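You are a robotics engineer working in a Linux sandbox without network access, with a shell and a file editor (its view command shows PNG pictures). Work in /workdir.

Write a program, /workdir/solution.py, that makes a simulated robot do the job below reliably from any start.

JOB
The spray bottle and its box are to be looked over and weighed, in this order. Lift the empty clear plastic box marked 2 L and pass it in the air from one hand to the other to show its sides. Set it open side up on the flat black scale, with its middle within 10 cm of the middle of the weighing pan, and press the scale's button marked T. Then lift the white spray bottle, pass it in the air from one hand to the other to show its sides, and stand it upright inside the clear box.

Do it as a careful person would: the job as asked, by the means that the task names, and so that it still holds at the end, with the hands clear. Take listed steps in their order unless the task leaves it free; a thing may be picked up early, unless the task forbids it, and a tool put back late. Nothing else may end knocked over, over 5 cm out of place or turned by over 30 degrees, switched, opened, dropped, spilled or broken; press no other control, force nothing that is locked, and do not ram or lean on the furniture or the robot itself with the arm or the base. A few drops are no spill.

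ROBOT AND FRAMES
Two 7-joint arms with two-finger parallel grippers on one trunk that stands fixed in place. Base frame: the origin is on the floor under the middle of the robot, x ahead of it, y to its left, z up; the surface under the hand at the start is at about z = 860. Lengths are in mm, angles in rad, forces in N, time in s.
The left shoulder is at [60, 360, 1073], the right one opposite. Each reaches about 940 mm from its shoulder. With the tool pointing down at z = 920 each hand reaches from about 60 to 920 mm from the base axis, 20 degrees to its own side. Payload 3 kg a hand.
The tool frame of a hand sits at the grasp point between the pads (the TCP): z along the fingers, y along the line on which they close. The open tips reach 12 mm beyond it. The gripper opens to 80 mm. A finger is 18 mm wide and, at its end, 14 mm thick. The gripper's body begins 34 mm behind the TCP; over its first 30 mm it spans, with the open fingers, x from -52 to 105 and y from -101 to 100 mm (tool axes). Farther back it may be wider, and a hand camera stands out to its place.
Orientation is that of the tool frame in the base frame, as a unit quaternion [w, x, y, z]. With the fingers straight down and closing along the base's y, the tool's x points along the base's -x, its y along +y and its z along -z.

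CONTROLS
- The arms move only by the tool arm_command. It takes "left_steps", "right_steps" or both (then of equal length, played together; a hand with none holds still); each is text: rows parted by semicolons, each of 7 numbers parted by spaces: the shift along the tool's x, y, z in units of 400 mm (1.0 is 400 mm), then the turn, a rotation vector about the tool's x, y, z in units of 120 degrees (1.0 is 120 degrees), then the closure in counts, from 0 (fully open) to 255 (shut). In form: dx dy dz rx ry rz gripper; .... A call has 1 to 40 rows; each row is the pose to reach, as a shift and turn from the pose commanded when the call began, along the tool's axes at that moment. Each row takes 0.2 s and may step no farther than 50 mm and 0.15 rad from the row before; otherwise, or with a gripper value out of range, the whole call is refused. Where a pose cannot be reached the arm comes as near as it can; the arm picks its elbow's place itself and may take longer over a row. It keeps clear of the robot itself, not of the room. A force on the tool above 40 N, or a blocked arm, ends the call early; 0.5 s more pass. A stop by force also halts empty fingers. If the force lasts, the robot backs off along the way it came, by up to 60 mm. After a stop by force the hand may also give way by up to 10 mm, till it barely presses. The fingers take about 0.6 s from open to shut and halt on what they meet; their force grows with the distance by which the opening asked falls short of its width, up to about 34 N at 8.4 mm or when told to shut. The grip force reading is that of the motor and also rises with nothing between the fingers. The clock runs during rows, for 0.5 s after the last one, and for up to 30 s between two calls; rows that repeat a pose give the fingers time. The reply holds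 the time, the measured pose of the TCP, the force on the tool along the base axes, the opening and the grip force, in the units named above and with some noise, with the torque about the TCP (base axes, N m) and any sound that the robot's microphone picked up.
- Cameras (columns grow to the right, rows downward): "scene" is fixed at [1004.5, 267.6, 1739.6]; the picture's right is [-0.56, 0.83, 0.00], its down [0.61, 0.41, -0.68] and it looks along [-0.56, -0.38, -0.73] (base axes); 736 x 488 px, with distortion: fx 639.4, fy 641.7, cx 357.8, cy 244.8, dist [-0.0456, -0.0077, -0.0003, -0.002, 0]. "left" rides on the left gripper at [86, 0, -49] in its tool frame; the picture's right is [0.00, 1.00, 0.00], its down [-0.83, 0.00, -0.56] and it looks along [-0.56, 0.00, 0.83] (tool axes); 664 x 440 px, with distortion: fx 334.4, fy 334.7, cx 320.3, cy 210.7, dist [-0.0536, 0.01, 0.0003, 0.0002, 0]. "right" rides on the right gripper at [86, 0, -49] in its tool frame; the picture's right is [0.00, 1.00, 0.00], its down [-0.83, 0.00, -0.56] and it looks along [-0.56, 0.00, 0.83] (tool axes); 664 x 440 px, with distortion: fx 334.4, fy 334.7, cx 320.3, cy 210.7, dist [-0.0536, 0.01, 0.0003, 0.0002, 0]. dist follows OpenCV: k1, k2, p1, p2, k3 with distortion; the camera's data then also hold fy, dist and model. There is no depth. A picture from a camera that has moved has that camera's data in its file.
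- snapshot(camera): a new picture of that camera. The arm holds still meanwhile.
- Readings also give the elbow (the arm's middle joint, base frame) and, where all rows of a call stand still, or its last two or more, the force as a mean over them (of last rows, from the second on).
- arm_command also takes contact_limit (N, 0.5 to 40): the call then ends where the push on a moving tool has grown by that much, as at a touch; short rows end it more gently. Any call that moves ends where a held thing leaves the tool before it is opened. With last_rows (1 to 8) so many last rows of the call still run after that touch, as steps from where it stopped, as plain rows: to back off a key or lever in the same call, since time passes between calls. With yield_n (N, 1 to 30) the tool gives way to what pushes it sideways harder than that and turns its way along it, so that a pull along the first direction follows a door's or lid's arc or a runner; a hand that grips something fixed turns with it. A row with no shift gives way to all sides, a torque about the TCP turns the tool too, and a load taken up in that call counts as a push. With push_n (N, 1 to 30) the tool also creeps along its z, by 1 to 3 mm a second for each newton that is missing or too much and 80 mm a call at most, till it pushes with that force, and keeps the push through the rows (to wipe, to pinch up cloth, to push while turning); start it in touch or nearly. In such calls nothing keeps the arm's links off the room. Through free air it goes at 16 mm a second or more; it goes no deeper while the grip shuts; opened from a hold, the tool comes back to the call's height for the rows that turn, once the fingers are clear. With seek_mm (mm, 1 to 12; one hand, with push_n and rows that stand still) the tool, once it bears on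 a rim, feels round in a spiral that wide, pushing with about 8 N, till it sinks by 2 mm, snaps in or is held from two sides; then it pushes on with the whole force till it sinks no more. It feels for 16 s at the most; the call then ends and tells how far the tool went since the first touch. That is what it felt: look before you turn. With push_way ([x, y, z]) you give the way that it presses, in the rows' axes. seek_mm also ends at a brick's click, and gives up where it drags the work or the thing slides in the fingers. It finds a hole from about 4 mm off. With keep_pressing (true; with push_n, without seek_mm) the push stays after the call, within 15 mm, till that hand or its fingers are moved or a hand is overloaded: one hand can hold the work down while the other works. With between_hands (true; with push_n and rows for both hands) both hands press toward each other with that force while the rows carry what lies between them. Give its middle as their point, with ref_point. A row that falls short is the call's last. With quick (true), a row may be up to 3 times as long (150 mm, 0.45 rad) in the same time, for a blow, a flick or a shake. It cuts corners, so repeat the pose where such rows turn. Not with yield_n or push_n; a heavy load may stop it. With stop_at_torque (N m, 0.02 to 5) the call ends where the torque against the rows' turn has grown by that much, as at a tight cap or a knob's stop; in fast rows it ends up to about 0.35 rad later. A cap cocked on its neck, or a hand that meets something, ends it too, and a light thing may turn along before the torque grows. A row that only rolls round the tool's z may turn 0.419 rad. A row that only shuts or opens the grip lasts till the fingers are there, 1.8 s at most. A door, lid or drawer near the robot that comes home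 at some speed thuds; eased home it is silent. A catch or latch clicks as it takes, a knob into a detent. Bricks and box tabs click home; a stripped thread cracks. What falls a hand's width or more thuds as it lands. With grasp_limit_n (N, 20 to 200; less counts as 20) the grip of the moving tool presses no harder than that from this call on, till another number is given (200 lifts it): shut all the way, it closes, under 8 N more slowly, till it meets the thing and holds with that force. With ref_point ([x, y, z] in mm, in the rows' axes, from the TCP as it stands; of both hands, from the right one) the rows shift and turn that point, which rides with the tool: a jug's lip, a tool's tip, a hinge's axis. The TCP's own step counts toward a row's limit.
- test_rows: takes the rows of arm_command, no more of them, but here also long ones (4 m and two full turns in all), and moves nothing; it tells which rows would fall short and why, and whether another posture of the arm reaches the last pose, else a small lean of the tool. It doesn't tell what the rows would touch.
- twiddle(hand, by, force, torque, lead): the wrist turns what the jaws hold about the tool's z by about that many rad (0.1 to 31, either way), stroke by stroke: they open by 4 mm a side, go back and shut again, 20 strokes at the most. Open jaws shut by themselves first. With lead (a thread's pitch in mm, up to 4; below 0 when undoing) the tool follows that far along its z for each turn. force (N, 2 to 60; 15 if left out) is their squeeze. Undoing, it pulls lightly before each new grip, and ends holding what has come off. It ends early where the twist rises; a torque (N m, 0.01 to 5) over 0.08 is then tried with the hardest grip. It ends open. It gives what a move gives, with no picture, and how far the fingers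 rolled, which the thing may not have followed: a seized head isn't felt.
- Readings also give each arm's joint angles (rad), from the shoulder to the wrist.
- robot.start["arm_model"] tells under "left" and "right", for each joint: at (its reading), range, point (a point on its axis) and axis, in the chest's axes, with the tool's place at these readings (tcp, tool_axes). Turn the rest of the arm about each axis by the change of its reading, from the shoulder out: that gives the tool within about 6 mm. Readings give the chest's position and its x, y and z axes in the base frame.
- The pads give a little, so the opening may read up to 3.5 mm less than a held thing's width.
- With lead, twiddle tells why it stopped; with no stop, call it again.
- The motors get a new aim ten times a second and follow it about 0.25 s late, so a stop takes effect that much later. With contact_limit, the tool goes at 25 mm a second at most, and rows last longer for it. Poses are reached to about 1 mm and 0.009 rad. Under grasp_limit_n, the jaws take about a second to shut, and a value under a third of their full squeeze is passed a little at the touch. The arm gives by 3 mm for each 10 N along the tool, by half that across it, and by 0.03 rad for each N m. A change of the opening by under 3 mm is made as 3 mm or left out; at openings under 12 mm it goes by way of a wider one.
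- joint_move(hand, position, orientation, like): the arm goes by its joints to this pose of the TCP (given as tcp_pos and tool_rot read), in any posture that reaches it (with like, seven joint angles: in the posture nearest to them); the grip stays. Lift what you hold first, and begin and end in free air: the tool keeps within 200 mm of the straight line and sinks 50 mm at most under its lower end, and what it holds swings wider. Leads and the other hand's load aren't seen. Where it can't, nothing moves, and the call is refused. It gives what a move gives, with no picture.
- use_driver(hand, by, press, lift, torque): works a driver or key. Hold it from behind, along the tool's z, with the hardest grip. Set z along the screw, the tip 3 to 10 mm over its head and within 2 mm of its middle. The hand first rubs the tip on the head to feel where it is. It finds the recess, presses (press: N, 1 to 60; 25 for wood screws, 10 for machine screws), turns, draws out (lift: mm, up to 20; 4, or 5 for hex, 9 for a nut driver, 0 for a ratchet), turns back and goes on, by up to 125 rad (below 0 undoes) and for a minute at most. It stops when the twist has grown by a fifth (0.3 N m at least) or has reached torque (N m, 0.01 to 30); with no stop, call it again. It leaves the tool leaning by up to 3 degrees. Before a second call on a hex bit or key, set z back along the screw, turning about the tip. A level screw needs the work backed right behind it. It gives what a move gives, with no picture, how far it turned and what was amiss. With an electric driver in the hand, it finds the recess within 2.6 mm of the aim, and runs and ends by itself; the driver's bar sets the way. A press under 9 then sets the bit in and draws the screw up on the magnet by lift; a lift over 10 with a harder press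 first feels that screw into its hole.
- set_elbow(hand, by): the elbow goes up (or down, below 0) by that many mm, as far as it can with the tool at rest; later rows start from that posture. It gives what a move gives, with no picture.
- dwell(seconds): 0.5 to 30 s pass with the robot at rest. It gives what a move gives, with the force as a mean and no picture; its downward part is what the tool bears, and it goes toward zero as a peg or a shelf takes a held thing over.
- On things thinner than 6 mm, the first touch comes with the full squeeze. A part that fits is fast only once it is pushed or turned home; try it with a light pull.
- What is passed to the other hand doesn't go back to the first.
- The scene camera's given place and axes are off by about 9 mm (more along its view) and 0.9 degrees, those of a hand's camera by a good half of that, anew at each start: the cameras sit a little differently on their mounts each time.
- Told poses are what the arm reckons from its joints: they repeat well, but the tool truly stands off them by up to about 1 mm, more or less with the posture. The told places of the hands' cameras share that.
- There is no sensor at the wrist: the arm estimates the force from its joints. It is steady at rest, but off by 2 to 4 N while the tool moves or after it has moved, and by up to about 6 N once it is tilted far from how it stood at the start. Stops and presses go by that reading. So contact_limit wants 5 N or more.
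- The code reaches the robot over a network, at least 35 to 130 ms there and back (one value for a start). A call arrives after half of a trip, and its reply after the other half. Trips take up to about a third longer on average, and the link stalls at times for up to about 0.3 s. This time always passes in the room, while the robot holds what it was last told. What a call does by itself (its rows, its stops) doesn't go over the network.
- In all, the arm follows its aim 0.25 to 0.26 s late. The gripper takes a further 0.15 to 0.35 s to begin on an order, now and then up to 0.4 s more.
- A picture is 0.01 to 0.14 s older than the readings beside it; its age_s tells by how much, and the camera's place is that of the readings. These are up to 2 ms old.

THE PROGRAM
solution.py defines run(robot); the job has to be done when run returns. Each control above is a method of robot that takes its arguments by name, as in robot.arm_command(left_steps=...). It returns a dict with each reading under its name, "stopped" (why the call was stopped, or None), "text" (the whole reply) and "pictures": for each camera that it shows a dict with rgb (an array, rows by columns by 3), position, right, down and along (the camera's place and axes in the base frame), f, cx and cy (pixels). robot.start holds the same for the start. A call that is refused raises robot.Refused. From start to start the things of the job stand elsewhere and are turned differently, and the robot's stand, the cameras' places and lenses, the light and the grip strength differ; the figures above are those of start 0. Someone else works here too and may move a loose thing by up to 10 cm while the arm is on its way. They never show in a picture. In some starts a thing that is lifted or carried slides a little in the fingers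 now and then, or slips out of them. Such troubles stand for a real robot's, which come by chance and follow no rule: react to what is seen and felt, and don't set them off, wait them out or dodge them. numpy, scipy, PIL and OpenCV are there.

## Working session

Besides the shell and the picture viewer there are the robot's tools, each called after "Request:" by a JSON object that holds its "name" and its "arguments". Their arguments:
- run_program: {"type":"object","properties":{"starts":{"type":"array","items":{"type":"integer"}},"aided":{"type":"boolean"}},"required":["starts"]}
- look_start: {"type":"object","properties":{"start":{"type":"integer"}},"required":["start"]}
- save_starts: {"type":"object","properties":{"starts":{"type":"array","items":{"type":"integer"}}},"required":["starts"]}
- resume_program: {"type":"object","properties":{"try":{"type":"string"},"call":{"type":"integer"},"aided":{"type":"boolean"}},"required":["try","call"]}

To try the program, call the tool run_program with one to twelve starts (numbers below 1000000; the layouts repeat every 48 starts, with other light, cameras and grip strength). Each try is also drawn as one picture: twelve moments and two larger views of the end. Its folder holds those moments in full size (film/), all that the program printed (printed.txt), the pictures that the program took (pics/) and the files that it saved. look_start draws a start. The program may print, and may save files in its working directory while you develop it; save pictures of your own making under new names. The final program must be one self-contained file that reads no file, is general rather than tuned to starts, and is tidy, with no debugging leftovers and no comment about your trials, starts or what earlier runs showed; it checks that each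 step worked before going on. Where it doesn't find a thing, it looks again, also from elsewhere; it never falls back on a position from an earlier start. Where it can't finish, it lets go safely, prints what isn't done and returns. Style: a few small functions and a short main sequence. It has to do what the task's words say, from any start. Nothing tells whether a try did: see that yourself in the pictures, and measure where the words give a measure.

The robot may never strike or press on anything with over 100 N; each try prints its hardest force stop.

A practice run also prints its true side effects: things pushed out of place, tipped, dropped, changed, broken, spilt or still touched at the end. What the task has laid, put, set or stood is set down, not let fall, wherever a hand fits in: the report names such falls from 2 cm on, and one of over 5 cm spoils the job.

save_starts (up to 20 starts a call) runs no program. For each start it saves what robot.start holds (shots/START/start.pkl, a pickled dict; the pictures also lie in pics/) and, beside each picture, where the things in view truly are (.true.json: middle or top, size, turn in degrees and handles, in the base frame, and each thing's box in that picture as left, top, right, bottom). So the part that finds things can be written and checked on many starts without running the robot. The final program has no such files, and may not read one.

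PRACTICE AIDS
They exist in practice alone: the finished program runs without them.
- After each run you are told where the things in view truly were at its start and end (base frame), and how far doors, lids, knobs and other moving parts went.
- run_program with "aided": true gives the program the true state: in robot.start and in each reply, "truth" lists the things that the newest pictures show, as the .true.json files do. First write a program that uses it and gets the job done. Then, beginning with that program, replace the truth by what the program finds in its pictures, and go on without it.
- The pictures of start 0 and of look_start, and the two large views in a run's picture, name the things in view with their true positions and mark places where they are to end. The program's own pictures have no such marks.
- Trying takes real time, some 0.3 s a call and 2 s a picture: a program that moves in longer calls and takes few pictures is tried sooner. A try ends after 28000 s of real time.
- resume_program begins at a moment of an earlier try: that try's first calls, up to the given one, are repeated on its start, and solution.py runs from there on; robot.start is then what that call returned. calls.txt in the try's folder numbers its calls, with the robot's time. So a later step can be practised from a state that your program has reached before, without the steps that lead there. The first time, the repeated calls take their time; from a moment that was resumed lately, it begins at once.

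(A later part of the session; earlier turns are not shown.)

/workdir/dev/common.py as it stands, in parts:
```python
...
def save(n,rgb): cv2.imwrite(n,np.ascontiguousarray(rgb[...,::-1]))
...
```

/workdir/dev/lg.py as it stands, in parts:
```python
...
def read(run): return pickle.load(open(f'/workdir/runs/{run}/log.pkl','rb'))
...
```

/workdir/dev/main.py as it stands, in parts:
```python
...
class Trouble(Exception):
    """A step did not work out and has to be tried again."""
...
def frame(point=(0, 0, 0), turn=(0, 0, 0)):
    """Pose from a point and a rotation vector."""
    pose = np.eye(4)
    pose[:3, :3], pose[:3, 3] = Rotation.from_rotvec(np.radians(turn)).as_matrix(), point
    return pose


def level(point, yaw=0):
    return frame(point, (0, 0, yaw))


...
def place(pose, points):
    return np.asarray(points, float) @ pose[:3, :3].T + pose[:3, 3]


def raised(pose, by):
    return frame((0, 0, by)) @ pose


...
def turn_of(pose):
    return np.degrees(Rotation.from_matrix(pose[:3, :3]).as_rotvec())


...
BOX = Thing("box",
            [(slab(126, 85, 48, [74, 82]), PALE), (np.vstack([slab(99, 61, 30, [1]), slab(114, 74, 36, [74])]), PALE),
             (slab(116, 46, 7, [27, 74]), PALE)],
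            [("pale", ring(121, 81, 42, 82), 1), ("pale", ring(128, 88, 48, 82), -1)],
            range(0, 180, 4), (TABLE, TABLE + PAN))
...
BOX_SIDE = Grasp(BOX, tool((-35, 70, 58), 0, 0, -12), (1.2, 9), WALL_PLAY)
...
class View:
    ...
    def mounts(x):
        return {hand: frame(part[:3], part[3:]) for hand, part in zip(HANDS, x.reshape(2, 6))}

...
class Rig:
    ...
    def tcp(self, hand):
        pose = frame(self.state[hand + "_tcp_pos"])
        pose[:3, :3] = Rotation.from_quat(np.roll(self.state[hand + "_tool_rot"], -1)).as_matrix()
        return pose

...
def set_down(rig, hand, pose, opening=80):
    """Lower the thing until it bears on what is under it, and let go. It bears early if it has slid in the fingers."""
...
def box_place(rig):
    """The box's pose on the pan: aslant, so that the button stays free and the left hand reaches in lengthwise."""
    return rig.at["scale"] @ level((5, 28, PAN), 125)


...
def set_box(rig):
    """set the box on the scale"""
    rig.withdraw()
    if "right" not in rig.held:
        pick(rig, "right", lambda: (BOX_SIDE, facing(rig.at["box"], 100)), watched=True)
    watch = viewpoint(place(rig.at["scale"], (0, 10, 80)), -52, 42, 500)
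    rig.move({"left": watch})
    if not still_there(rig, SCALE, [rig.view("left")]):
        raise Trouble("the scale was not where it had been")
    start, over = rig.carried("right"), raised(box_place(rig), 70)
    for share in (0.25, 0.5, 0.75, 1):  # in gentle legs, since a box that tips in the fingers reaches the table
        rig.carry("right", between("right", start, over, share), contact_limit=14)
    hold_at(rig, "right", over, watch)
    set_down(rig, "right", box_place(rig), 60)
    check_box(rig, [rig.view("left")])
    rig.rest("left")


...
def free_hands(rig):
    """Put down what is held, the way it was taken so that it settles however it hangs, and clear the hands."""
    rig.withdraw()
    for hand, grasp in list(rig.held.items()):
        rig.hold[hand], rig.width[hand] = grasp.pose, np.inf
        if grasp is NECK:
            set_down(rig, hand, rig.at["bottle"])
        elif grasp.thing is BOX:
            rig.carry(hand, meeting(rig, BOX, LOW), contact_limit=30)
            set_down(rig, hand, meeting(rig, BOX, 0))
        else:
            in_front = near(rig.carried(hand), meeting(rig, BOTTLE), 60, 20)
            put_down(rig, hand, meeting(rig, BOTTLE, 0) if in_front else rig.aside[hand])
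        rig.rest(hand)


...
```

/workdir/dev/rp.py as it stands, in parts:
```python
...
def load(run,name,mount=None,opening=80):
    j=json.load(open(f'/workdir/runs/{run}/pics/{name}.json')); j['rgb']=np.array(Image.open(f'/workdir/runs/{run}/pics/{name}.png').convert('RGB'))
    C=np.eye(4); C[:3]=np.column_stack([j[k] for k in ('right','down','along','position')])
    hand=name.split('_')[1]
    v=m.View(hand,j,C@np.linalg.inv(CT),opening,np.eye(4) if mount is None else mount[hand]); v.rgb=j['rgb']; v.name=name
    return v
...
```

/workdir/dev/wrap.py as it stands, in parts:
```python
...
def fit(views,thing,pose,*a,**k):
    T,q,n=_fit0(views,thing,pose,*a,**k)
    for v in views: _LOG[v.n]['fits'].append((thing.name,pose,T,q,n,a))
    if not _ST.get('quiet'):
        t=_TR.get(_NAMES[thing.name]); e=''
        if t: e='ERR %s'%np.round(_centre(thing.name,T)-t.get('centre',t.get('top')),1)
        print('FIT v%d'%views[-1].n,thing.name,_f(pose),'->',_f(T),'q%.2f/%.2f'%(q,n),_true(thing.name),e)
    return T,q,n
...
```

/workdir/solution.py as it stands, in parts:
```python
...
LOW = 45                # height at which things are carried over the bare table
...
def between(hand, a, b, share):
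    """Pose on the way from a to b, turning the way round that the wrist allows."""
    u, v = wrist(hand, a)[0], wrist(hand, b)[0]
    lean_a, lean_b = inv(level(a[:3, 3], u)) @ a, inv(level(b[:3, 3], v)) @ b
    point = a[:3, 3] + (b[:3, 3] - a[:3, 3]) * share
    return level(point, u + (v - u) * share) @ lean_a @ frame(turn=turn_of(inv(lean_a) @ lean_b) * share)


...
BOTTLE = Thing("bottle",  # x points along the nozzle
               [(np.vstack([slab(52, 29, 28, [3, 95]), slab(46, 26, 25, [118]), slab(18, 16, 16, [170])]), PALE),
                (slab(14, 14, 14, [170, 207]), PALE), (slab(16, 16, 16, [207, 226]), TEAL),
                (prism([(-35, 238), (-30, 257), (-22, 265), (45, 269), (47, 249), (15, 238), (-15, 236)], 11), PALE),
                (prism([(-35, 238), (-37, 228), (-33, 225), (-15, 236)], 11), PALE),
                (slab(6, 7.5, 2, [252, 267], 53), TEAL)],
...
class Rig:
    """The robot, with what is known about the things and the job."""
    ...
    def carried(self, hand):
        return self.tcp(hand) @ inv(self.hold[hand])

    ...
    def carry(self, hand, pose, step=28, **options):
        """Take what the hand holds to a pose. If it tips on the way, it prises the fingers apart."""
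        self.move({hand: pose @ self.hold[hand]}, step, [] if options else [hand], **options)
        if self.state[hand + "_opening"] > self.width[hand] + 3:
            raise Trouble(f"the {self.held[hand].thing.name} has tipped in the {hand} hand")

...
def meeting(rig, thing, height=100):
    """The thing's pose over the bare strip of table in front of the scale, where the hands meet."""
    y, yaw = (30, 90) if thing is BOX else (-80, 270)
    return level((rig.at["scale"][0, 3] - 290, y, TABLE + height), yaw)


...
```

```bash
cd /workdir && python3 - <<'E'
from PIL import Image
d='runs/063_start287/'
ims=[Image.open(d+p).convert('RGB') for p in ('film/06_129s.png','film/07_173s.png','pics/079_left.png','pics/091_left.png')]
print([i.size for i in ims])
W=Image.new('RGB',(1400,930))
for k,i in enumerate(ims):
    i.thumbnail((700,465)); W.paste(i,((k%2)*700,(k//2)*465))
W.save('out/b.png')
E
cat dev/rp.py
```

```text
[(640, 400), (640, 400), (664, 440), (664, 440)]
"""Rebuild views from the pictures of a clean run."""
import sys, json, glob, os; sys.path.insert(0,'/workdir/dev')
import numpy as np, cv2, main as m
from PIL import Image
from common import sheet, save
from lg import outline
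def cam_in_tool():
    j=json.load(open('/workdir/start0/pics/000_left.json'))
    C=np.eye(4); C[:3]=np.column_stack([j[k] for k in ('right','down','along','position')])
    T=m.tool((516.8,142.9,1229.9))
    return np.linalg.inv(T)@C
CT=cam_in_tool()
def load(run,name,mount=None,opening=80):
    j=json.load(open(f'/workdir/runs/{run}/pics/{name}.json')); j['rgb']=np.array(Image.open(f'/workdir/runs/{run}/pics/{name}.png').convert('RGB'))
    C=np.eye(4); C[:3]=np.column_stack([j[k] for k in ('right','down','along','position')])
    hand=name.split('_')[1]
    v=m.View(hand,j,C@np.linalg.inv(CT),opening,np.eye(4) if mount is None else mount[hand]); v.rgb=j['rgb']; v.name=name
    return v
def names(run):
    return [os.path.basename(f)[:-4] for f in sorted(glob.glob(f'/workdir/runs/{run}/pics/*.png')) if not os.path.basename(f).startswith('000')]
def mounts(run):
    import pickle
    f=f'/workdir/out/mount_{run}.pkl'
    if os.path.exists(f): return pickle.load(open(f,'rb'))
    mt=m.calibrate([load(run,n) for n in names(run)[:8]]); pickle.dump(mt,open(f,'wb')); return mt
```

View /workdir/out/b.png

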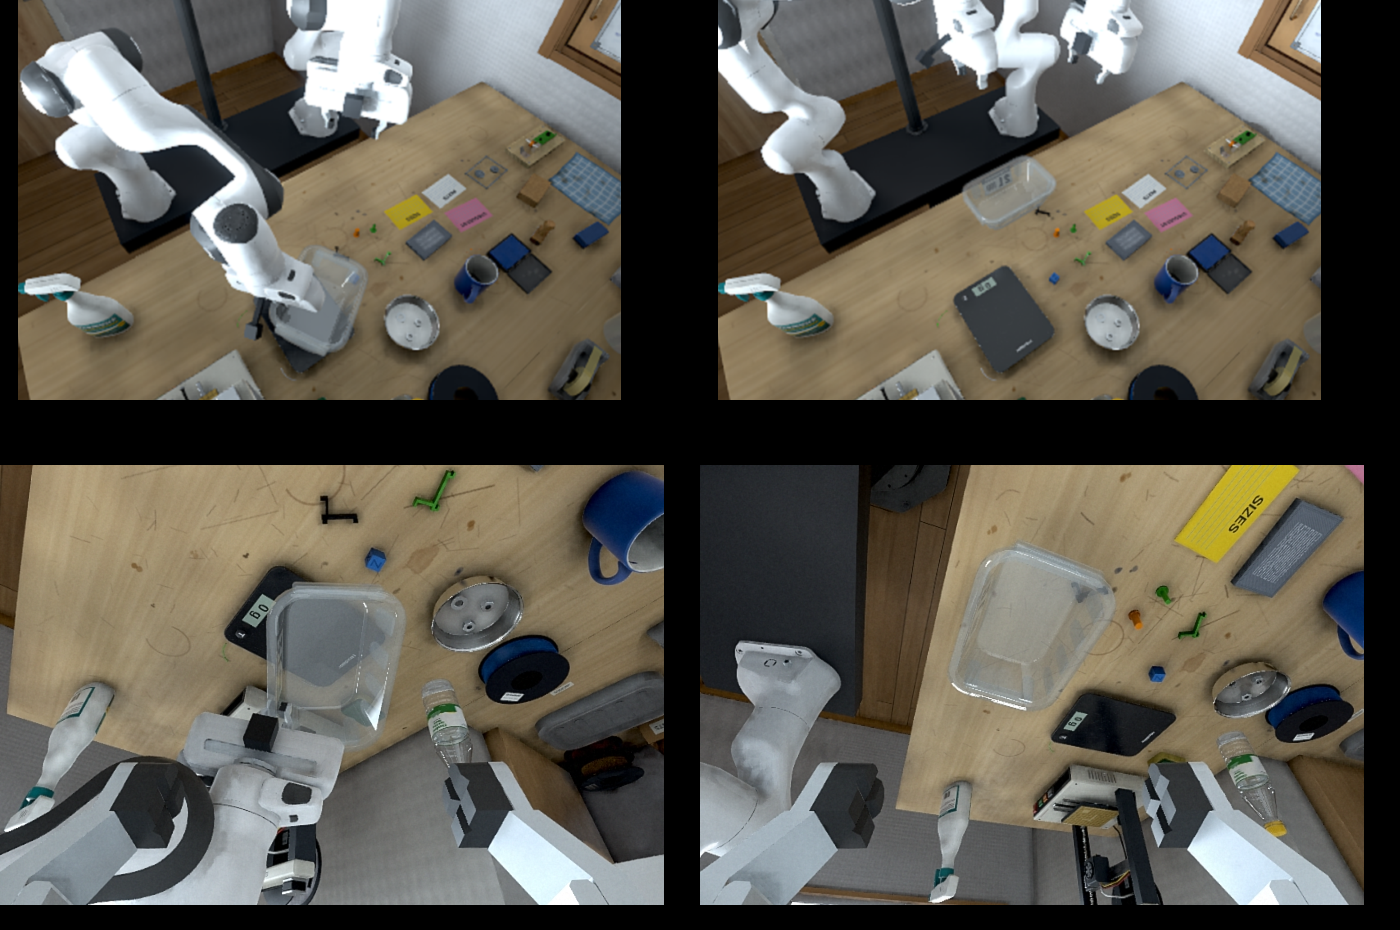

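```bash
cd /workdir && cat > dev/t287.py <<'E'
import sys; sys.path.insert(0,'/workdir/dev')
import numpy as np, main as m, rp
from numpy.linalg import inv
from PIL import Image
np.set_printoptions(precision=1,suppress=True)
run='063_start287'; mt=rp.mounts(run)
scale=m.level((733,-150,860),0)
over=m.raised(scale@m.level((5,28,m.PAN),125),70); meet=m.level((443,30,960),90)
for name,nom in (('072_left',meet),('079_left',over)):
    v=rp.load(run,name,mt); tcp=nom@m.BOX_SIDE.pose
    for tip,slack in ((0, 1), (0, (3, 1, 3, 1, 4, 1)), (0, (1, 2, 2, 4, 1, 1)), (-24, (1, 2, 2, 4, 1, 1))):
        p,b,_=m.fit([v],m.BOX,tcp@m.frame(turn=(tip,0,0))@inv(m.BOX_SIDE.pose),np.multiply(m.WALL_PLAY,slack),tcp)
        low=m.place(p,m.BOX.parts[1][0])[:,2].min()
        print(name,round(b,2),(inv(nom)@p)[:3,3],m.turn_of(inv(nom)@p),'lowest corner below nominal bottom: %.0f'%(nom[2,3]-low))
Image.open(f'runs/{run}/pics/072_left.png').save('out/b.png')
E
python3 dev/t287.py; cat dev/probe75.py; cat dev/probe252.py; cat dev/wrap.py; cat dev/faults.py; cat dev/build.py
```

```text
072_left 0.59 [2.2 1.9 1.1] [-0.1 -1.7  0.6] lowest corner below nominal bottom: 1
072_left 0.58 [6.1 2.4 6.7] [ 0.  -3.7  0.9] lowest corner below nominal bottom: -1
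072_left 0.59 [ 1.6  1.4 -0.4] [-0.3 -0.9  0.7] lowest corner below nominal bottom: 1
072_left 0.59 [3.1 2.1 1.7] [ 0.1 -1.6  0.8] lowest corner below nominal bottom: 0
079_left 0.51 [ -1.7   2.5 -28. ] [ 3.7 15.4 -0.9] lowest corner below nominal bottom: 55
079_left 0.5 [ -5.4   1.1 -30.3] [ 2.7 17.3 -1.5] lowest corner below nominal bottom: 60
079_left 0.55 [  0.7   9.9 -21.1] [10.  15.6 -1.2] lowest corner below nominal bottom: 53
079_left 0.56 [  1.1  11.3 -19.6] [11.4 14.8 -1.4] lowest corner below nominal bottom: 52

# ======== dev probe: go on from 056_start75, call 79
_init0=Rig.__init__
def _init(s,robot):
    _init0(s,robot)
    s.mount={'left':frame((3.5,0.7,6.6),(-0.1,0,-0.7)),'right':frame((2.6,2.1,-1.5),(0,0.2,0.1))}
    s.at={'scale':level((783,-200,860),0),'box':level((490,30,860),90),'bottle':level((521,-602,860),250)}
    s.aside={'right':level((523,-600,860),250),'left':frame((0,300,0))@meeting(s,BOTTLE,0)}
    s.held['right'],s.hold['right'],s.width['right'],s.closure['right']=BOX_SIDE,BOX_SIDE.pose,2.9,255
    s.done={survey,clear_way,pass_box,pass_bottle,stand_bottle,check_end}
    s.view('right'); print('BEFORE',s.state['right_opening'],_TR.get('finished parts box'))
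Rig.__init__=_init
_wd0=Rig.withdraw
def _wd(s):
    if _ST.get('begun'): return _wd0(s)
    _ST['begun']=1
Rig.withdraw=_wd
_c0=Rig.carry
def _c(s,hand,*a,**k):
    try: return _c0(s,hand,*a,**k)
    finally:
        if hand in s.held and _ST['step']=='set_box':
            t={t['name']:t for t in s.robot.snapshot(camera='scene').get('truth',[])}.get('finished parts box',{}); print('   TRUE',t.get('centre'),t.get('tilt'),t.get('foot_top_z'),s.state[hand+'_contact_force'])
Rig.carry=_c

# ======== dev probe: go on from 049_start252, call 55
_init0=Rig.__init__
def _init(s,robot):
    _init0(s,robot)
    s.mount={'left':frame((5.04,1.88,1.79),(0,-0.43,-0.3)),'right':frame((3.03,7.13,0.57),(-0.14,-0.47,-0.83))}
    s.at={'scale':level((833,-150,860),0),'box':level((554,184,860),68),'bottle':level((572,-553,860),250)}
    s.aside={'right':level((573,-550,860),250),'left':frame((0,300,0))@meeting(s,BOTTLE,0)}
    s.held['right'],s.hold['right'],s.width['right'],s.closure['right']=BOX_SIDE,BOX_SIDE.pose,2.9,255
    s.done={survey,clear_way,pass_box,pass_bottle,stand_bottle,check_end}
    s.view('right'); print('BEFORE',s.state['right_opening'],_TR.get('finished parts box'))
Rig.__init__=_init


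# ======== dev wrapper (not part of the final program)
import pickle as _pk, time as _tm
_LOG=[]; _TR={}; _ST={'step':''}
_NAMES={'box':'finished parts box','bottle':'spray bottle','scale':'bench scale pan'}
def _f(T): return '(%.0f %.0f %.0f y%.0f t%.1f)'%(*T[:3,3],heading(T[:,0]),np.degrees(np.arccos(min(1,abs(T[2,2])))))
def _true(name):
    t=_TR.get(_NAMES[name])
    if not t: return ''
    if name=='scale': return 'true %s'%t['top']
    return 'true %s y%s t%s'%(t['centre'],t['yaw'],t['tilt'])
def _centre(name,T): return place(T,{'box':(0,0,41),'bottle':(3.5,0,135),'scale':(0,0,18)}[name])
_send0,_fit0,_cal0,_run0,_det0=Rig.send,fit,calibrate,run,detect
def _send(s,paths,**o):
    try: return _send0(s,paths,**o)
    finally:
        st=s.state
        for h,p in paths.items():
            d=inv(p[-1])@s.tcp(h)
            print(' ',h[0],st['t'],np.round(st[h+'_tcp_pos']).astype(int),'e%.0f/%.1f'%(norm(d[:3,3]),norm(turn_of(d))),'Fz',st[h+'_contact_force'][2],'op',st[h+'_opening'],'q',' '.join('%.1f'%q for q in st[h+'_joint angles']),o.get('contact_limit',''),(st['stopped'] or '').replace('the force on the tool changed by as much as was asked','TOUCH').split('; the commanded')[0])
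        if 'heard' in st['text']: print('  HEARD',st['text'].split('heard')[-1][:80])
Rig.send=_send
def _view(s,hand):
    r=s.robot.snapshot(camera=hand); pic=r['pictures'][hand]
    _TR.clear(); _TR.update({t['name']:t for t in r.get('truth',[])})
    v=View(hand,pic,s.tcp(hand),s.state[hand+'_opening'],s.mount[hand]); v.n=len(_LOG)
    _LOG.append(dict(hand=hand,pic=pic,tcp=s.tcp(hand),opening=s.state[hand+'_opening'],mount=s.mount[hand],truth=dict(_TR),step=_ST['step'],fits=[]))
    return v
Rig.view=_view
def fit(views,thing,pose,*a,**k):
    T,q,n=_fit0(views,thing,pose,*a,**k)
    for v in views: _LOG[v.n]['fits'].append((thing.name,pose,T,q,n,a))
    if not _ST.get('quiet'):
        t=_TR.get(_NAMES[thing.name]); e=''
        if t: e='ERR %s'%np.round(_centre(thing.name,T)-t.get('centre',t.get('top')),1)
        print('FIT v%d'%views[-1].n,thing.name,_f(pose),'->',_f(T),'q%.2f/%.2f'%(q,n),_true(thing.name),e)
    return T,q,n
def detect(views,thing,heights):
    if not views: return None
    _ST['quiet']=1; T=_det0(views,thing,heights); _ST['quiet']=0
    print('DETECT v%d'%views[-1].n,thing.name,None if T is None else _f(T),['%.2f/%.2f'%f[3:5] for f in _LOG[views[-1].n]['fits'] if f[0]==thing.name],_true(thing.name))
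    return T
def calibrate(views):
    m=_cal0(views); print('CAL',[np.round(np.r_[m[h][:3,3],turn_of(m[h])],1).tolist() for h in HANDS])
    for v in views: _LOG[v.n]['mount']=m[v.hand]
    return m
def _named(f):
    def g(rig): _ST['step']=f.__name__; print('STEP',f.__name__); return f(rig)
    g.__doc__=f.__doc__; return g
JOB=tuple(_named(f) for f in JOB); survey,clear_way,pass_box,set_box,press_tare,pass_bottle,stand_bottle,check_end=JOB
def run(robot):
    try: _run0(robot)
    finally: _pk.dump(_LOG,open('log.pkl','wb')); print(' '*3000)
_hm0=head_moved
def head_moved(before,after,bottle):
    r=_hm0(before,after,bottle); c=(after.log-before.log)[after.clear<before.clear]; t=_TR.get('spray bottle')
    print('HEAD %.2f'%np.mean(abs(c-np.median(c,0)).max(1)>0.25),r,len(c),'slide %.0f'%(bottle[2,3]+135-t['centre'][2]) if t else '')
    return r

# ======== dev fault injection (practice only)
_F={454:('askew',),582:('set_box','right',1,'after'),480:('askew',),451:('box_off',),498:('pass_bottle','right',3,'after'),399:('always',),472:('stand_bottle','left',4,'after')}
_carry0,_cb0,_ch0,_run1=Rig.carry,check_box,check_hold,run
_N={}
def _drop(s,hand):
    print('INJECT drop',hand)
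    s.state.update(s.robot.arm_command(**{hand+'_steps':';'.join(['0 0 0 0 0 0 110']*4+['0 0 0 0 0 0 255']*4)}))
    s.send({hand:[s.aim[hand]]})
def _carry(s,hand,*a,**k):
    f=_ST.get('fault') or ('',); hit=False
    if f[:2]==(_ST['step'],hand):
        _N['n']=_N.get('n',0)+1; hit=_N['n']==f[2]
    if hit and f[3]=='before': _drop(s,hand)
    _carry0(s,hand,*a,**k)
    if hit and f[3]=='after': _drop(s,hand)
Rig.carry=_carry
def check_box(rig,views):
    if _ST.get('fault')==('box_off',) and _ST['step']=='stand_bottle':
        _ST['fault']=None; print('INJECT box off'); rig.done-={set_box,press_tare}; raise Trouble('injected')
    _cb0(rig,views)
def check_hold(rig,hand,views):
    ok=_ch0(rig,hand,views)
    if _ST.get('fault')==('askew',):
        k=_ST['step']; _N[k]=_N.get(k,0)+1
        if _N[k]==1 or (k=='stand_bottle' and _N[k]==3): raise Trouble('injected askew')
    if _ST.get('fault')==('always',) and _ST['step']=='set_box': raise Trouble('injected always')
    return ok
def run(robot):
    for t in robot.start.get('truth',[]):
        if t['name']=='finished parts box': _ST['fault']=_F.get(round(t['centre'][0]))
    print('FAULT',_ST.get('fault')); _run1(robot)
import sys
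s=open('/workdir/dev/main.py').read()
if len(sys.argv)>1: s+=open('/workdir/dev/wrap.py').read()
open('/workdir/solution.py','w').write(s)
```

View /workdir/out/b.png

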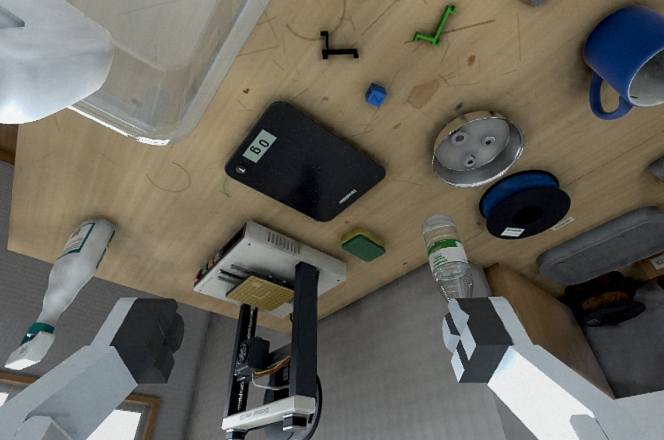

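```bash
cd /workdir && python3 - <<'E'
import sys; sys.path.insert(0,'dev')
import rp, main as m, numpy as np
mt=rp.mounts('063_start287')
s={h:(np.round(mt[h][:3,3],2).tolist(),np.round(m.turn_of(mt[h]),2).tolist()) for h in mt}
open('dev/probe287.py','w').write(f'''
# ======== dev probe: go on from 063_start287, call 64 (left hand withdrawn, swung box over the scale)
_init0=Rig.__init__
def _init(s,robot):
    _init0(s,robot)
    s.mount={{h:frame(*v) for h,v in {s}.items()}}
    s.at={{'scale':level((733,-150,860),0),'box':level((418,280,860),3),'bottle':level((473,-550,860),250)}}
    s.aside={{'right':level((473,-550,860),250),'left':frame((0,300,0))@meeting(s,BOTTLE,0)}}
    s.held['right'],s.hold['right'],s.width['right'],s.closure['right']=BOX_SIDE,BOX_SIDE.pose,np.inf,255
    s.done={{survey,clear_way,pass_box,press_tare,pass_bottle,stand_bottle,check_end}}
Rig.__init__=_init
def _tell(s):
    tr=s.robot.snapshot(camera='scene').get('truth',[])
    print('   TRUE',[(t['name'],t.get('centre'),t.get('tilt')) for t in tr if t['name'] in ('finished parts box','printed hook')])
''')
open('dev/probe287old.py','w').write('''
def run(robot):
    rig=Rig(robot); _tell(rig); a=rig.carried('right'); b=meeting(rig,BOX,LOW)
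    for k in (0.3,0.45,0.6,0.75,1):
        rig.carry('right',between('right',a,b,k),contact_limit=30); _tell(rig)
''')
E
python3 dev/build.py dev && cat dev/probe287.py dev/probe287old.py >> solution.py; python3 dev/build.py >/dev/null; cp solution.py dev/solution_v16_clean.py; md5sum dev/solution_v16_clean.py; python3 dev/build.py dev && cat dev/probe287.py dev/probe287old.py >> solution.py
```

```text
6a81947e318089031b32af78d9c3be2c  dev/solution_v16_clean.py
```

Request:
{"name": "resume_program", "arguments": {"try": "063_start287", "call": 64, "aided": true}}

```text
start 287: the program ran to its end; ended at 155 s after 11 calls; force stops 0; side effects: tray is still touched; tray doesn't lie flat; picture: runs/065_start287/film.png
truly, at the start (base frame, mm): finished parts box middle [418.0, 280.0, 901.0], turned -177.0 degrees; bench scale pan top [733.0, -150.0, 878.0], turned -90.0 degrees; bench scale tare button middle [629.0, -205.0, 879.0], slid to -0.0 (shut 0.0, open 2.0); spray bottle middle [365.0, 83.0, 995.0], turned -40.0 degrees; tray top [418.0, 280.0, 864.0], turned -177.0 degrees; bench scale middle [715.0, -150.0, 869.0], turned -90.0 degrees; filament scrap middle [633.0, -278.0, 861.0], turned -60.0 degrees; print head middle [841.0, -452.0, 1080.0], slid to 90.0 (shut 0.0, open 100.0); index card middle [630.0, 285.0, 861.0], turned -94.0 degrees; index card middle [635.0, 435.0, 861.0], turned -87.0 degrees; printed hook middle [631.0, 34.0, 864.0], turned -140.0 degrees; filament scrap middle [809.0, -252.0, 861.0], turned 20.0 degrees; printed test cube middle [710.0, 15.0, 870.0], turned -75.0 degrees; printer file button middle [702.0, -444.0, 889.0], slid to -0.0 (shut 0.0, open 2.0); printed peg middle [620.0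, 155.0, 875.0], turned -90.0 degrees; printed base plate middle [735.0, 265.0, 866.0], turned -86.0 degrees
truly, at the end (base frame, mm): finished parts box middle [446.0, 36.0, 925.0], turned -95.0 degrees; bench scale pan top [733.0, -150.0, 878.0], turned -90.0 degrees; bench scale tare button middle [629.0, -205.0, 879.0], slid to -0.0 (shut 0.0, open 2.0); spray bottle middle [471.0, -556.0, 995.0], turned 70.0 degrees; tray top [443.0, 27.0, 890.0], turned -95.0 degrees; printed hook middle [624.0, 34.0, 864.0], turned -134.0 degrees; thick printed peg middle [605.0, 105.0, 875.0], turned -90.0 degrees; printed peg middle [620.0, 155.0, 875.0], turned -90.0 degrees; printed test cube middle [710.0, 15.0, 870.0], turned -75.0 degrees; printed hook middle [701.0, 121.0, 864.0], turned -65.0 degrees; bench scale middle [715.0, -150.0, 869.0], turned -90.0 degrees; index card middle [630.0, 285.0, 861.0], turned -94.0 degrees
truly, parts that move: bench scale tare button slides from 0 (shut) to 2 (open) mm: -0 at the start, -0 to -0 on the way, -0 at the end; print head slides from 0 (shut) to 100 (open) mm: 90 at the start, 90 to 90 on the way, 90 at the end; printer file button slides from 0 (shut) to 2 (open) mm: -0 at the start, -0 to -0 on the way, -0 at the end; printer heat button slides from 0 (shut) to 2 (open) mm: -0 at the start, -0 to -0 on the way, -0 at the end; print bed slides from -32 (shut) to 32 (open) mm: 0 at the start, 0 to 0 on the way, 0 at the end; printer carriage slides from -55 (shut) to 30 (open) mm: 0 at the start, 0 to 0 on the way, 0 at the end; printer print button slides from 0 (shut) to 2 (open) mm: -0 at the start, -0 to -0 on the way, -0 at the end; printer power switch turns from -11 (shut) to 11 (open) degrees: -11 at the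 start, -11 to -11 on the way, -11 at the end
   TRUE [('finished parts box', [733.0, -117.0, 958.0], 19), ('printed hook', [631.0, 34.0, 864.0], 0)]
  r 140.1 [ 601 -137  992] e1/0.2 Fz -1.3 op 5.1 q 0.3 0.1 0.1 2.2 0.0 0.6 -1.6 30 
   TRUE [('finished parts box', [646.0, -70.0, 947.0], 19), ('printed hook', [631.0, 34.0, 864.0], 0), ('printed hook', [701.0, 121.0, 864.0], 0)]
  r 143.2 [ 551 -110  986] e1/0.2 Fz -1.0 op 5.1 q 0.4 0.0 0.1 2.3 -0.1 0.6 -1.4 30 
   TRUE [('finished parts box', [602.0, -47.0, 941.0], 19), ('printed hook', [631.0, 35.0, 865.0], 0), ('printed hook', [701.0, 121.0, 864.0], 0)]
  r 146.2 [502 -82 980] e1/0.5 Fz 0.2 op 5.1 q 0.4 -0.0 0.1 2.4 -0.1 0.6 -1.2 30 
   TRUE [('finished parts box', [558.0, -24.0, 935.0], 19), ('printed hook', [624.0, 34.0, 864.0], 0), ('printed hook', [701.0, 121.0, 864.0], 0)]
  r 150.0 [453 -53 974] e0/0.6 Fz 0.7 op 5.1 q 0.5 -0.1 0.2 2.5 -0.1 0.5 -0.9 30 
   TRUE [('finished parts box', [515.0, -1.0, 930.0], 18), ('printed hook', [624.0, 34.0, 864.0], 0), ('printed hook', [701.0, 121.0, 864.0], 0)]
  r 154.5 [373  -5 964] e1/0.4 Fz 0.1 op 4.9 q 0.5 -0.1 0.4 2.5 -0.2 0.6 -0.5 30 
   TRUE [('finished parts box', [446.0, 36.0, 925.0], 15), ('printed hook', [624.0, 34.0, 864.0], 0), ('printed hook', [701.0, 121.0, 864.0], 0)]
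```

```bash
cd /workdir && python3 - <<'E'
s=open('dev/main.py').read()
old='''    start, over = rig.carried("right"), raised(box_place(rig), 70)
    for share in (0.25, 0.5, 0.75, 1):  # in gentle legs, since a box that tips in the fingers reaches the table
        rig.carry("right", between("right", start, over, share), contact_limit=14)
'''
new='''    # A box that tips in the fingers hangs low, so it goes in gentle legs and from the front, where the table is bare.
    front, over = rig.at["scale"] @ level((-220, 20, 100), 92), raised(box_place(rig), 70)
    for share in np.linspace(0, 1, 4):
        rig.carry("right", between("right", front, over, share), contact_limit=14)
'''
assert old in s; s=s.replace(old,new)
old='''            rig.carry(hand, meeting(rig, BOX, LOW), contact_limit=30)
            set_down(rig, hand, meeting(rig, BOX, 0))
'''
new='''            spot = meeting(rig, BOX, 0)
            spot[1, 3] = min(spot[1, 3], rig.carried(hand)[1, 3])  # straight back, if it is on its way to the scale
            rig.carry(hand, raised(spot, LOW), contact_limit=30)
            set_down(rig, hand, spot)
'''
assert old in s; s=s.replace(old,new)
open('dev/main.py','w').write(s)
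print(max(len(l) for l in s.splitlines()))
open('dev/probe287new.py','w').write('''
_c0=Rig.carry
def _c(s,hand,*a,**k):
    try: return _c0(s,hand,*a,**k)
    finally: _tell(s)
Rig.carry=_c
_run2=run
_sb0=set_box
def _first(rig):
    """set the box on the scale"""
    if not _ST.get('begun'):
        _ST['begun']=1; raise Trouble('askew (replayed)')
    _sb0(rig)
JOB=tuple(_first if j is set_box else j for j in JOB); set_box=_first
''')
E
python3 dev/build.py dev && cat dev/probe287.py dev/probe287new.py >> solution.py
```

```text
120
```

Request:
{"name": "resume_program", "arguments": {"try": "063_start287", "call": 64, "aided": true}}

```text
start 287: the program ran to its end; ended at 221 s after 41 calls; force stops 0; side effects: none; picture: runs/066_start287/film.png
truly, at the start (base frame, mm): finished parts box middle [418.0, 280.0, 901.0], turned -177.0 degrees; bench scale pan top [733.0, -150.0, 878.0], turned -90.0 degrees; bench scale tare button middle [629.0, -205.0, 879.0], slid to -0.0 (shut 0.0, open 2.0); spray bottle middle [365.0, 83.0, 995.0], turned -40.0 degrees; tray top [418.0, 280.0, 864.0], turned -177.0 degrees; bench scale middle [715.0, -150.0, 869.0], turned -90.0 degrees; filament scrap middle [633.0, -278.0, 861.0], turned -60.0 degrees; print head middle [841.0, -452.0, 1080.0], slid to 90.0 (shut 0.0, open 100.0); index card middle [630.0, 285.0, 861.0], turned -94.0 degrees; index card middle [635.0, 435.0, 861.0], turned -87.0 degrees; printed hook middle [631.0, 34.0, 864.0], turned -140.0 degrees; filament scrap middle [809.0, -252.0, 861.0], turned 20.0 degrees; printed test cube middle [710.0, 15.0, 870.0], turned -75.0 degrees; printer file button middle [702.0, -444.0, 889.0], slid to -0.0 (shut 0.0, open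 2.0); printed peg middle [620.0, 155.0, 875.0], turned -90.0 degrees; printed base plate middle [735.0, 265.0, 866.0], turned -86.0 degrees
truly, at the end (base frame, mm): finished parts box middle [739.0, -122.0, 919.0], turned -55.0 degrees; bench scale pan top [733.0, -150.0, 878.0], turned -90.0 degrees; bench scale tare button middle [629.0, -205.0, 879.0], slid to -0.0 (shut 0.0, open 2.0); spray bottle middle [471.0, -556.0, 995.0], turned 70.0 degrees; tray top [739.0, -122.0, 882.0], turned -55.0 degrees; bench scale middle [715.0, -150.0, 869.0], turned -90.0 degrees; filament scrap middle [633.0, -278.0, 861.0], turned -60.0 degrees; filament scrap middle [809.0, -252.0, 861.0], turned 20.0 degrees; printed test cube middle [710.0, 15.0, 870.0], turned -75.0 degrees; printer file button middle [702.0, -444.0, 889.0], slid to -0.0 (shut 0.0, open 2.0); print head middle [841.0, -452.0, 1080.0], slid to 90.0 (shut 0.0, open 100.0); printed hook middle [631.0, 34.0, 864.0], turned -140.0 degrees; print bed middle [820.0, -450.0, 933.0], slid to 0.0 (shut -32.0, open 32.0); sponge middle [930.0, -240.0, 874.0]; small filament printer middle [829.0, -450.0, 1030.0], turned -90.0 degrees; printer heat button middle [702.0, -476.0, 889.0], slid to -0.0 (shut 0.0, open 2.0)
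truly, parts that move: bench scale tare button slides from 0 (shut) to 2 (open) mm: -0 at the start, -0 to -0 on the way, -0 at the end; print head slides from 0 (shut) to 100 (open) mm: 90 at the start, 90 to 90 on the way, 90 at the end; printer file button slides from 0 (shut) to 2 (open) mm: -0 at the start, -0 to -0 on the way, -0 at the end; print bed slides from -32 (shut) to 32 (open) mm: 0 at the start, 0 to 0 on the way, 0 at the end; spray bottle trigger turns from 0 (shut) to 20 (open) degrees: -0 at the start, -0 to -0 on the way, -0 at the end; printer heat button slides from 0 (shut) to 2 (open) mm: -0 at the start, -0 to -0 on the way, -0 at the end; printer print button slides from 0 (shut) to 2 (open) mm: -0 at the start, -0 to -0 on the way, -0 at the end; printer spool turns from 0 (shut) to 360 (open) degrees: -0 at the start, -0 to -0 on the way, -0 at the end
```

```bash
cd /workdir; cut -c1-200 runs/066_start287/printed.txt | grep -v '^ *$' | head -70; diff dev/main.py dev/main_v16.py; md5sum solution.py
```

```text
Trouble while trying to set the box on the scale: askew (replayed)
  l 136.5 [ 440  370 1300] e0/0.3 Fz -0.9 op 79.9 q 0.1 -0.5 -0.1 2.0 -0.0 1.7 0.0  
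  r 151.1 [ 373 -157  964] e1/0.8 Fz 1.4 op 4.9 q 0.4 -0.4 0.2 2.9 -0.0 0.5 -0.9 30 
   TRUE [('finished parts box', [446.0, -115.0, 925.0], 14), ('printed hook', [631.0, 34.0, 864.0], 0), ('printed hook', [701.0, 121.0, 864.0], 0)]
  r 154.2 [ 373 -157  921] e15/1.7 Fz 1.4 op 3.5 q 0.4 -0.3 0.3 2.9 -0.1 0.3 -0.9 6 stopped in row 12 (right hand): TOUCH
   TRUE [('finished parts box', [444.0, -101.0, 901.0], 0), ('printed hook', [631.0, 34.0, 864.0], 0), ('printed hook', [701.0, 121.0, 864.0], 0)]
  r 156.7 [ 373 -157  921] e1/1.2 Fz -0.9 op 79.7 q 0.4 -0.3 0.3 2.9 -0.1 0.3 -0.9  
  r 159.0 [ 350 -157 1040] e1/0.0 Fz -0.2 op 79.7 q 0.5 -0.7 0.2 2.8 -0.0 0.8 -0.9  
  r 161.6 [ 350 -157 1271] e1/0.2 Fz -0.3 op 79.7 q 0.5 -0.7 0.1 2.3 -0.0 1.4 -1.0  
  r 165.6 [ 441 -369 1300] e2/0.4 Fz 0.3 op 79.7 q -0.0 -0.5 0.0 2.0 0.0 1.7 -0.0  
STEP set_box
  r 169.6 [ 349 -155 1270] e2/0.2 Fz 0.3 op 79.7 q 0.5 -0.7 0.1 2.3 -0.0 1.4 -1.0  
  l 169.6 [ 365   90 1245] e2/0.2 Fz 0.6 op 79.9 q 0.6 -0.6 0.1 2.2 0.2 1.3 -0.6  
FIT v0 box (443 -122 860 y90 t0.0) -> (443 -103 860 y89 t0.0) q0.62/0.62 true [444.0, -101.0, 901.0] y-91.0 t0 ERR [-0.5 -1.5 -0. ]
DETECT v0 box (444 -102 860 y89 t0.0) ['0.62/0.62', '0.62/0.62', '0.14/0.14', '0.23/0.23', '0.00/0.00', '0.00/0.00', '0.33/0.33', '0.00/0.00', '0.10/0.08'] true [444.0, -101.0, 901.0] y-91.0 t0
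  r 172.7 [ 349 -134 1271] e2/0.3 Fz 0.4 op 79.7 q 0.5 -0.7 0.2 2.2 -0.0 1.4 -0.9  
  l 172.7 [ 443  124 1245] e2/0.6 Fz -0.7 op 79.9 q 0.6 -0.4 -0.1 2.1 0.1 1.4 -1.1  
FIT v1 box (444 -102 860 y89 t0.0) -> (443 -102 860 y88 t0.0) q0.60/0.60 true [444.0, -101.0, 901.0] y-91.0 t0 ERR [-0.6 -1.1  0. ]
  r 175.4 [ 349 -135 1036] e1/0.3 Fz 0.5 op 79.7 q 0.5 -0.6 0.2 2.8 0.0 0.8 -0.9  
  l 175.4 [ 443  123 1245] e2/0.6 Fz -0.5 op 79.9 q 0.6 -0.4 -0.1 2.1 0.1 1.4 -1.1  
FIT v2 box (443 -102 860 y88 t0.0) -> (443 -104 860 y89 t0.0) q0.59/0.59 true [444.0, -101.0, 901.0] y-91.0 t0 ERR [-0.6 -2.6  0. ]
  r 177.3 [ 362 -135  972] e1/0.2 Fz 1.7 op 79.7 q 0.4 -0.5 0.3 2.9 -0.0 0.6 -0.8  
  l 177.3 [ 443  123 1245] e2/0.6 Fz -0.2 op 79.9 q 0.6 -0.4 -0.1 2.1 0.1 1.4 -1.1  
FIT v3 box (443 -104 860 y89 t0.0) -> (443 -103 860 y88 t0.0) q0.54/0.54 true [444.0, -101.0, 901.0] y-91.0 t0 ERR [-0.8 -1.9  0. ]
  r 180.4 [ 372 -136  918] e0/0.3 Fz 0.7 op 79.7 q 0.3 -0.3 0.3 2.9 -0.2 0.4 -0.8 14 
  r 182.6 [ 372 -136  918] e0/0.4 Fz 0.5 op 3.0 q 0.3 -0.3 0.3 2.9 -0.1 0.4 -0.8  
  r 184.8 [ 372 -136  963] e0/0.4 Fz -2.4 op 3.0 q 0.4 -0.4 0.3 2.8 -0.1 0.5 -0.8  
   TRUE [('finished parts box', [443.0, -101.0, 946.0], 0), ('printed hook', [631.0, 34.0, 864.0], 0), ('printed hook', [701.0, 121.0, 864.0], 0)]
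  l 188.9 [ 439  371 1300] e1/0.5 Fz 0.3 op 79.9 q 0.1 -0.5 -0.1 2.0 -0.0 1.7 0.0  
  l 192.1 [ 562   78 1247] e2/0.5 Fz 0.2 op 79.9 q 0.4 -0.1 0.1 1.8 0.1 1.2 -0.5  
FIT v5 scale (733 -150 860 y0 t0.0) -> (733 -149 860 y1 t0.0) q0.73/0.73 true [733.0, -150.0, 878.0] ERR [-0.   1.4  0. ]
  r 196.6 [ 444 -169 1018] e0/0.5 Fz -2.7 op 3.0 q 0.4 -0.4 0.1 2.7 -0.1 0.7 -1.1 14 
   TRUE [('finished parts box', [513.0, -130.0, 1001.0], 1), ('printed hook', [631.0, 34.0, 864.0], 0), ('printed hook', [701.0, 121.0, 864.0], 0)]
  r 200.7 [ 529 -177 1014] e1/0.4 Fz -2.7 op 3.0 q 0.4 -0.1 0.0 2.5 -0.1 0.6 -1.4 14 
   TRUE [('finished parts box', [588.0, -126.0, 997.0], 1), ('printed hook', [631.0, 34.0, 864.0], 0), ('printed hook', [701.0, 121.0, 864.0], 0)]
  r 204.8 [ 614 -184 1010] e1/0.2 Fz -1.7 op 3.0 q 0.3 0.1 -0.0 2.2 0.0 0.7 -1.7 14 
   TRUE [('finished parts box', [662.0, -123.0, 993.0], 1), ('printed hook', [631.0, 34.0, 864.0], 0), ('printed hook', [701.0, 121.0, 864.0], 0)]
  r 209.0 [ 701 -189 1005] e1/0.4 Fz -2.9 op 3.0 q 0.3 0.3 -0.0 1.9 0.1 0.8 -2.0 14 
   TRUE [('finished parts box', [737.0, -119.0, 988.0], 0), ('printed hook', [631.0, 34.0, 864.0], 0)]
   TRUE [('finished parts box', [737.0, -119.0, 988.0], 0), ('printed hook', [631.0, 34.0, 864.0], 0)]
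FIT v6 box (738 -120 947 y126 t0.4) -> (735 -118 949 y126 t0.5) q0.54/0.54 true [737.0, -119.0, 988.0] y-54.0 t0 ERR [-1.9  1.8  1.6]
FIT v6 box (738 -120 947 y126 t0.4) -> (735 -118 949 y126 t0.6) q0.55/0.55 true [737.0, -119.0, 988.0] y-54.0 t0 ERR [-1.8  1.5  1.5]
FIT v6 box (738 -120 947 y126 t0.4) -> (735 -118 949 y126 t0.6) q0.55/0.55 true [737.0, -119.0, 988.0] y-54.0 t0 ERR [-1.8  1.7  1.6]
FIT v6 box (713 -137 924 y126 t24.3) -> (735 -118 949 y127 t0.7) q0.54/0.54 true [737.0, -119.0, 988.0] y-54.0 t0 ERR [-1.7  1.4  1.6]
  r 213.4 [ 704 -192  937] e14/0.3 Fz -0.5 op 3.0 q 0.2 0.4 0.0 1.9 0.1 0.6 -2.0 6 stopped in row 16 (right hand): TOUCH
   TRUE [('finished parts box', [740.0, -122.0, 920.0], 1), ('printed hook', [631.0, 34.0, 864.0], 0), ('printed hook', [701.0, 121.0, 864.0], 0)]
  r 215.7 [ 703 -190  937] e2/0.1 Fz 0.0 op 59.9 q 0.2 0.4 0.0 1.9 0.1 0.6 -2.0  
  r 218.1 [ 685 -204 1055] e1/0.2 Fz -0.5 op 59.9 q 0.2 0.2 0.0 1.9 0.1 0.8 -2.0  
FIT v7 box (738 -121 878 y126 t0.0) -> (739 -123 878 y124 t0.0) q0.60/0.60 true [739.0, -122.0, 919.0] y-55.0 t0 ERR [ 0.4 -1.3  0. ]
  l 221.4 [ 438  370 1300] e2/0.6 Fz -1.4 op 79.9 q 0.1 -0.5 -0.1 2.0 -0.0 1.7 0.0  
Done: the bottle stands in the tared box on the scale.
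734,737c734,736
<     # A box that tips in the fingers hangs low, so it goes in gentle legs and from the front, where the table is bare.
<     front, over = rig.at["scale"] @ level((-220, 20, 100), 92), raised(box_place(rig), 70)
<     for share in np.linspace(0, 1, 4):
<         rig.carry("right", between("right", front, over, share), contact_limit=14)
---
>     start, over = rig.carried("right"), raised(box_place(rig), 70)
>     for share in (0.25, 0.5, 0.75, 1):  # in gentle legs, since a box that tips in the fingers reaches the table
>         rig.carry("right", between("right", start, over, share), contact_limit=14)
830,833c829,830
<             spot = meeting(rig, BOX, 0)
<             spot[1, 3] = min(spot[1, 3], rig.carried(hand)[1, 3])  # straight back, if it is on its way to the scale
<             rig.carry(hand, raised(spot, LOW), contact_limit=30)
<             set_down(rig, hand, spot)
---
>             rig.carry(hand, meeting(rig, BOX, LOW), contact_limit=30)
>             set_down(rig, hand, meeting(rig, BOX, 0))
669dd1f0a833e31e1f2fde81fb7e32a4  solution.py
```

View /workdir/runs/066_start287/film.png

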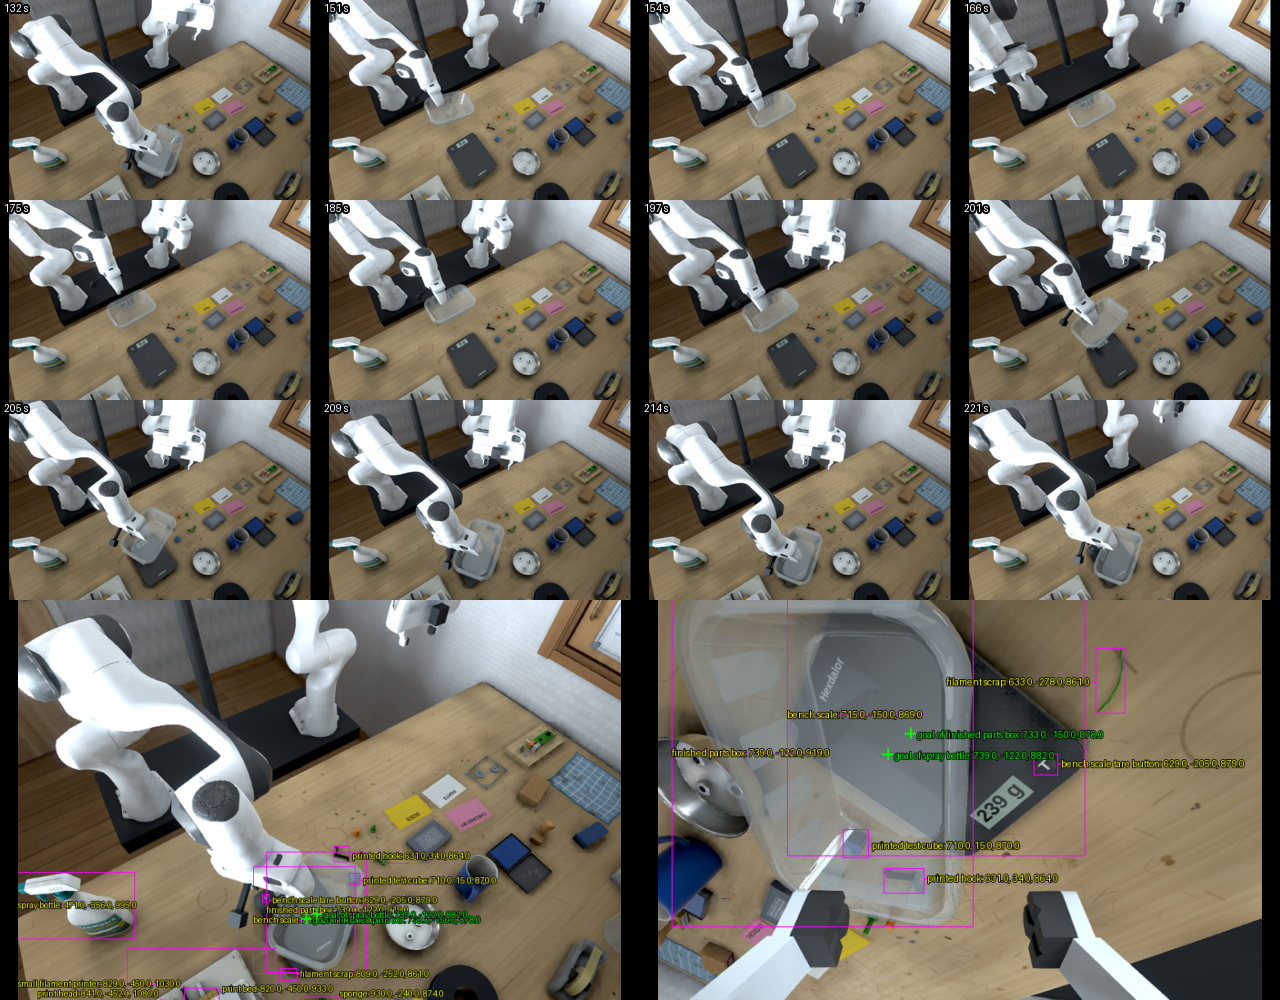

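```bash
cd /workdir && python3 - <<'E'
import pickle,glob,sys,numpy as np
sys.path.insert(0,'dev'); import main as m
from scipy.optimize import least_squares
from scipy.spatial.transform import Rotation as R
st=pickle.load(open(sorted(glob.glob('shots/*/start.pkl'))[0],'rb'))
am=st['arm_model']['right']
print(am.keys() if isinstance(am,dict) else type(am))
J=am['joints'] if 'joints' in am else None
print([ (j['range']) for j in J])
chest=np.array(st['chest position'])
def fk(q):
    T=np.eye(4)
    for j,a in zip(J,q):
        r=R.from_rotvec(np.array(j['axis'])*(a-j['at'])).as_matrix(); M=np.eye(4); M[:3,:3]=r; p=np.array(j['point']); M[:3,3]=p-r@p; T=T@M
    E=np.eye(4); E[:3,:3]=np.array(am['tool_axes']).T; E[:3,3]=am['tcp']
    return m.frame(chest)@T@E
def ik(G):
    q0=np.array([0.3,-0.3,0.3,2.8,-0.1,0.4,-0.8])
    def f(q):
        d=np.linalg.inv(G)@fk(q); return np.r_[d[:3,3],m.turn_of(d)*5,(q[2]-0.25)*5]
    s=least_squares(f,q0); return np.round(s.x,2),np.round(np.abs(s.fun[:6]).max(),2)
for x,y in ((443,-101),(443,30),(443,-172),(443,-200),(463,-172),(473,-172),(493,-172),(443,-140)):
    print(x,y,ik(m.level((x,y,860),90)@m.BOX_SIDE.pose),ik(m.level((x,y,848),90)@m.BOX_SIDE.pose)[0][3])
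E
```

```text
dict_keys(['at', 'range', 'point', 'axis', 'slides', 'tcp', 'tool_axes'])Traceback (most recent call last):
  File "<stdin>", line 9, in <module>
TypeError: 'NoneType' object is not iterable
```

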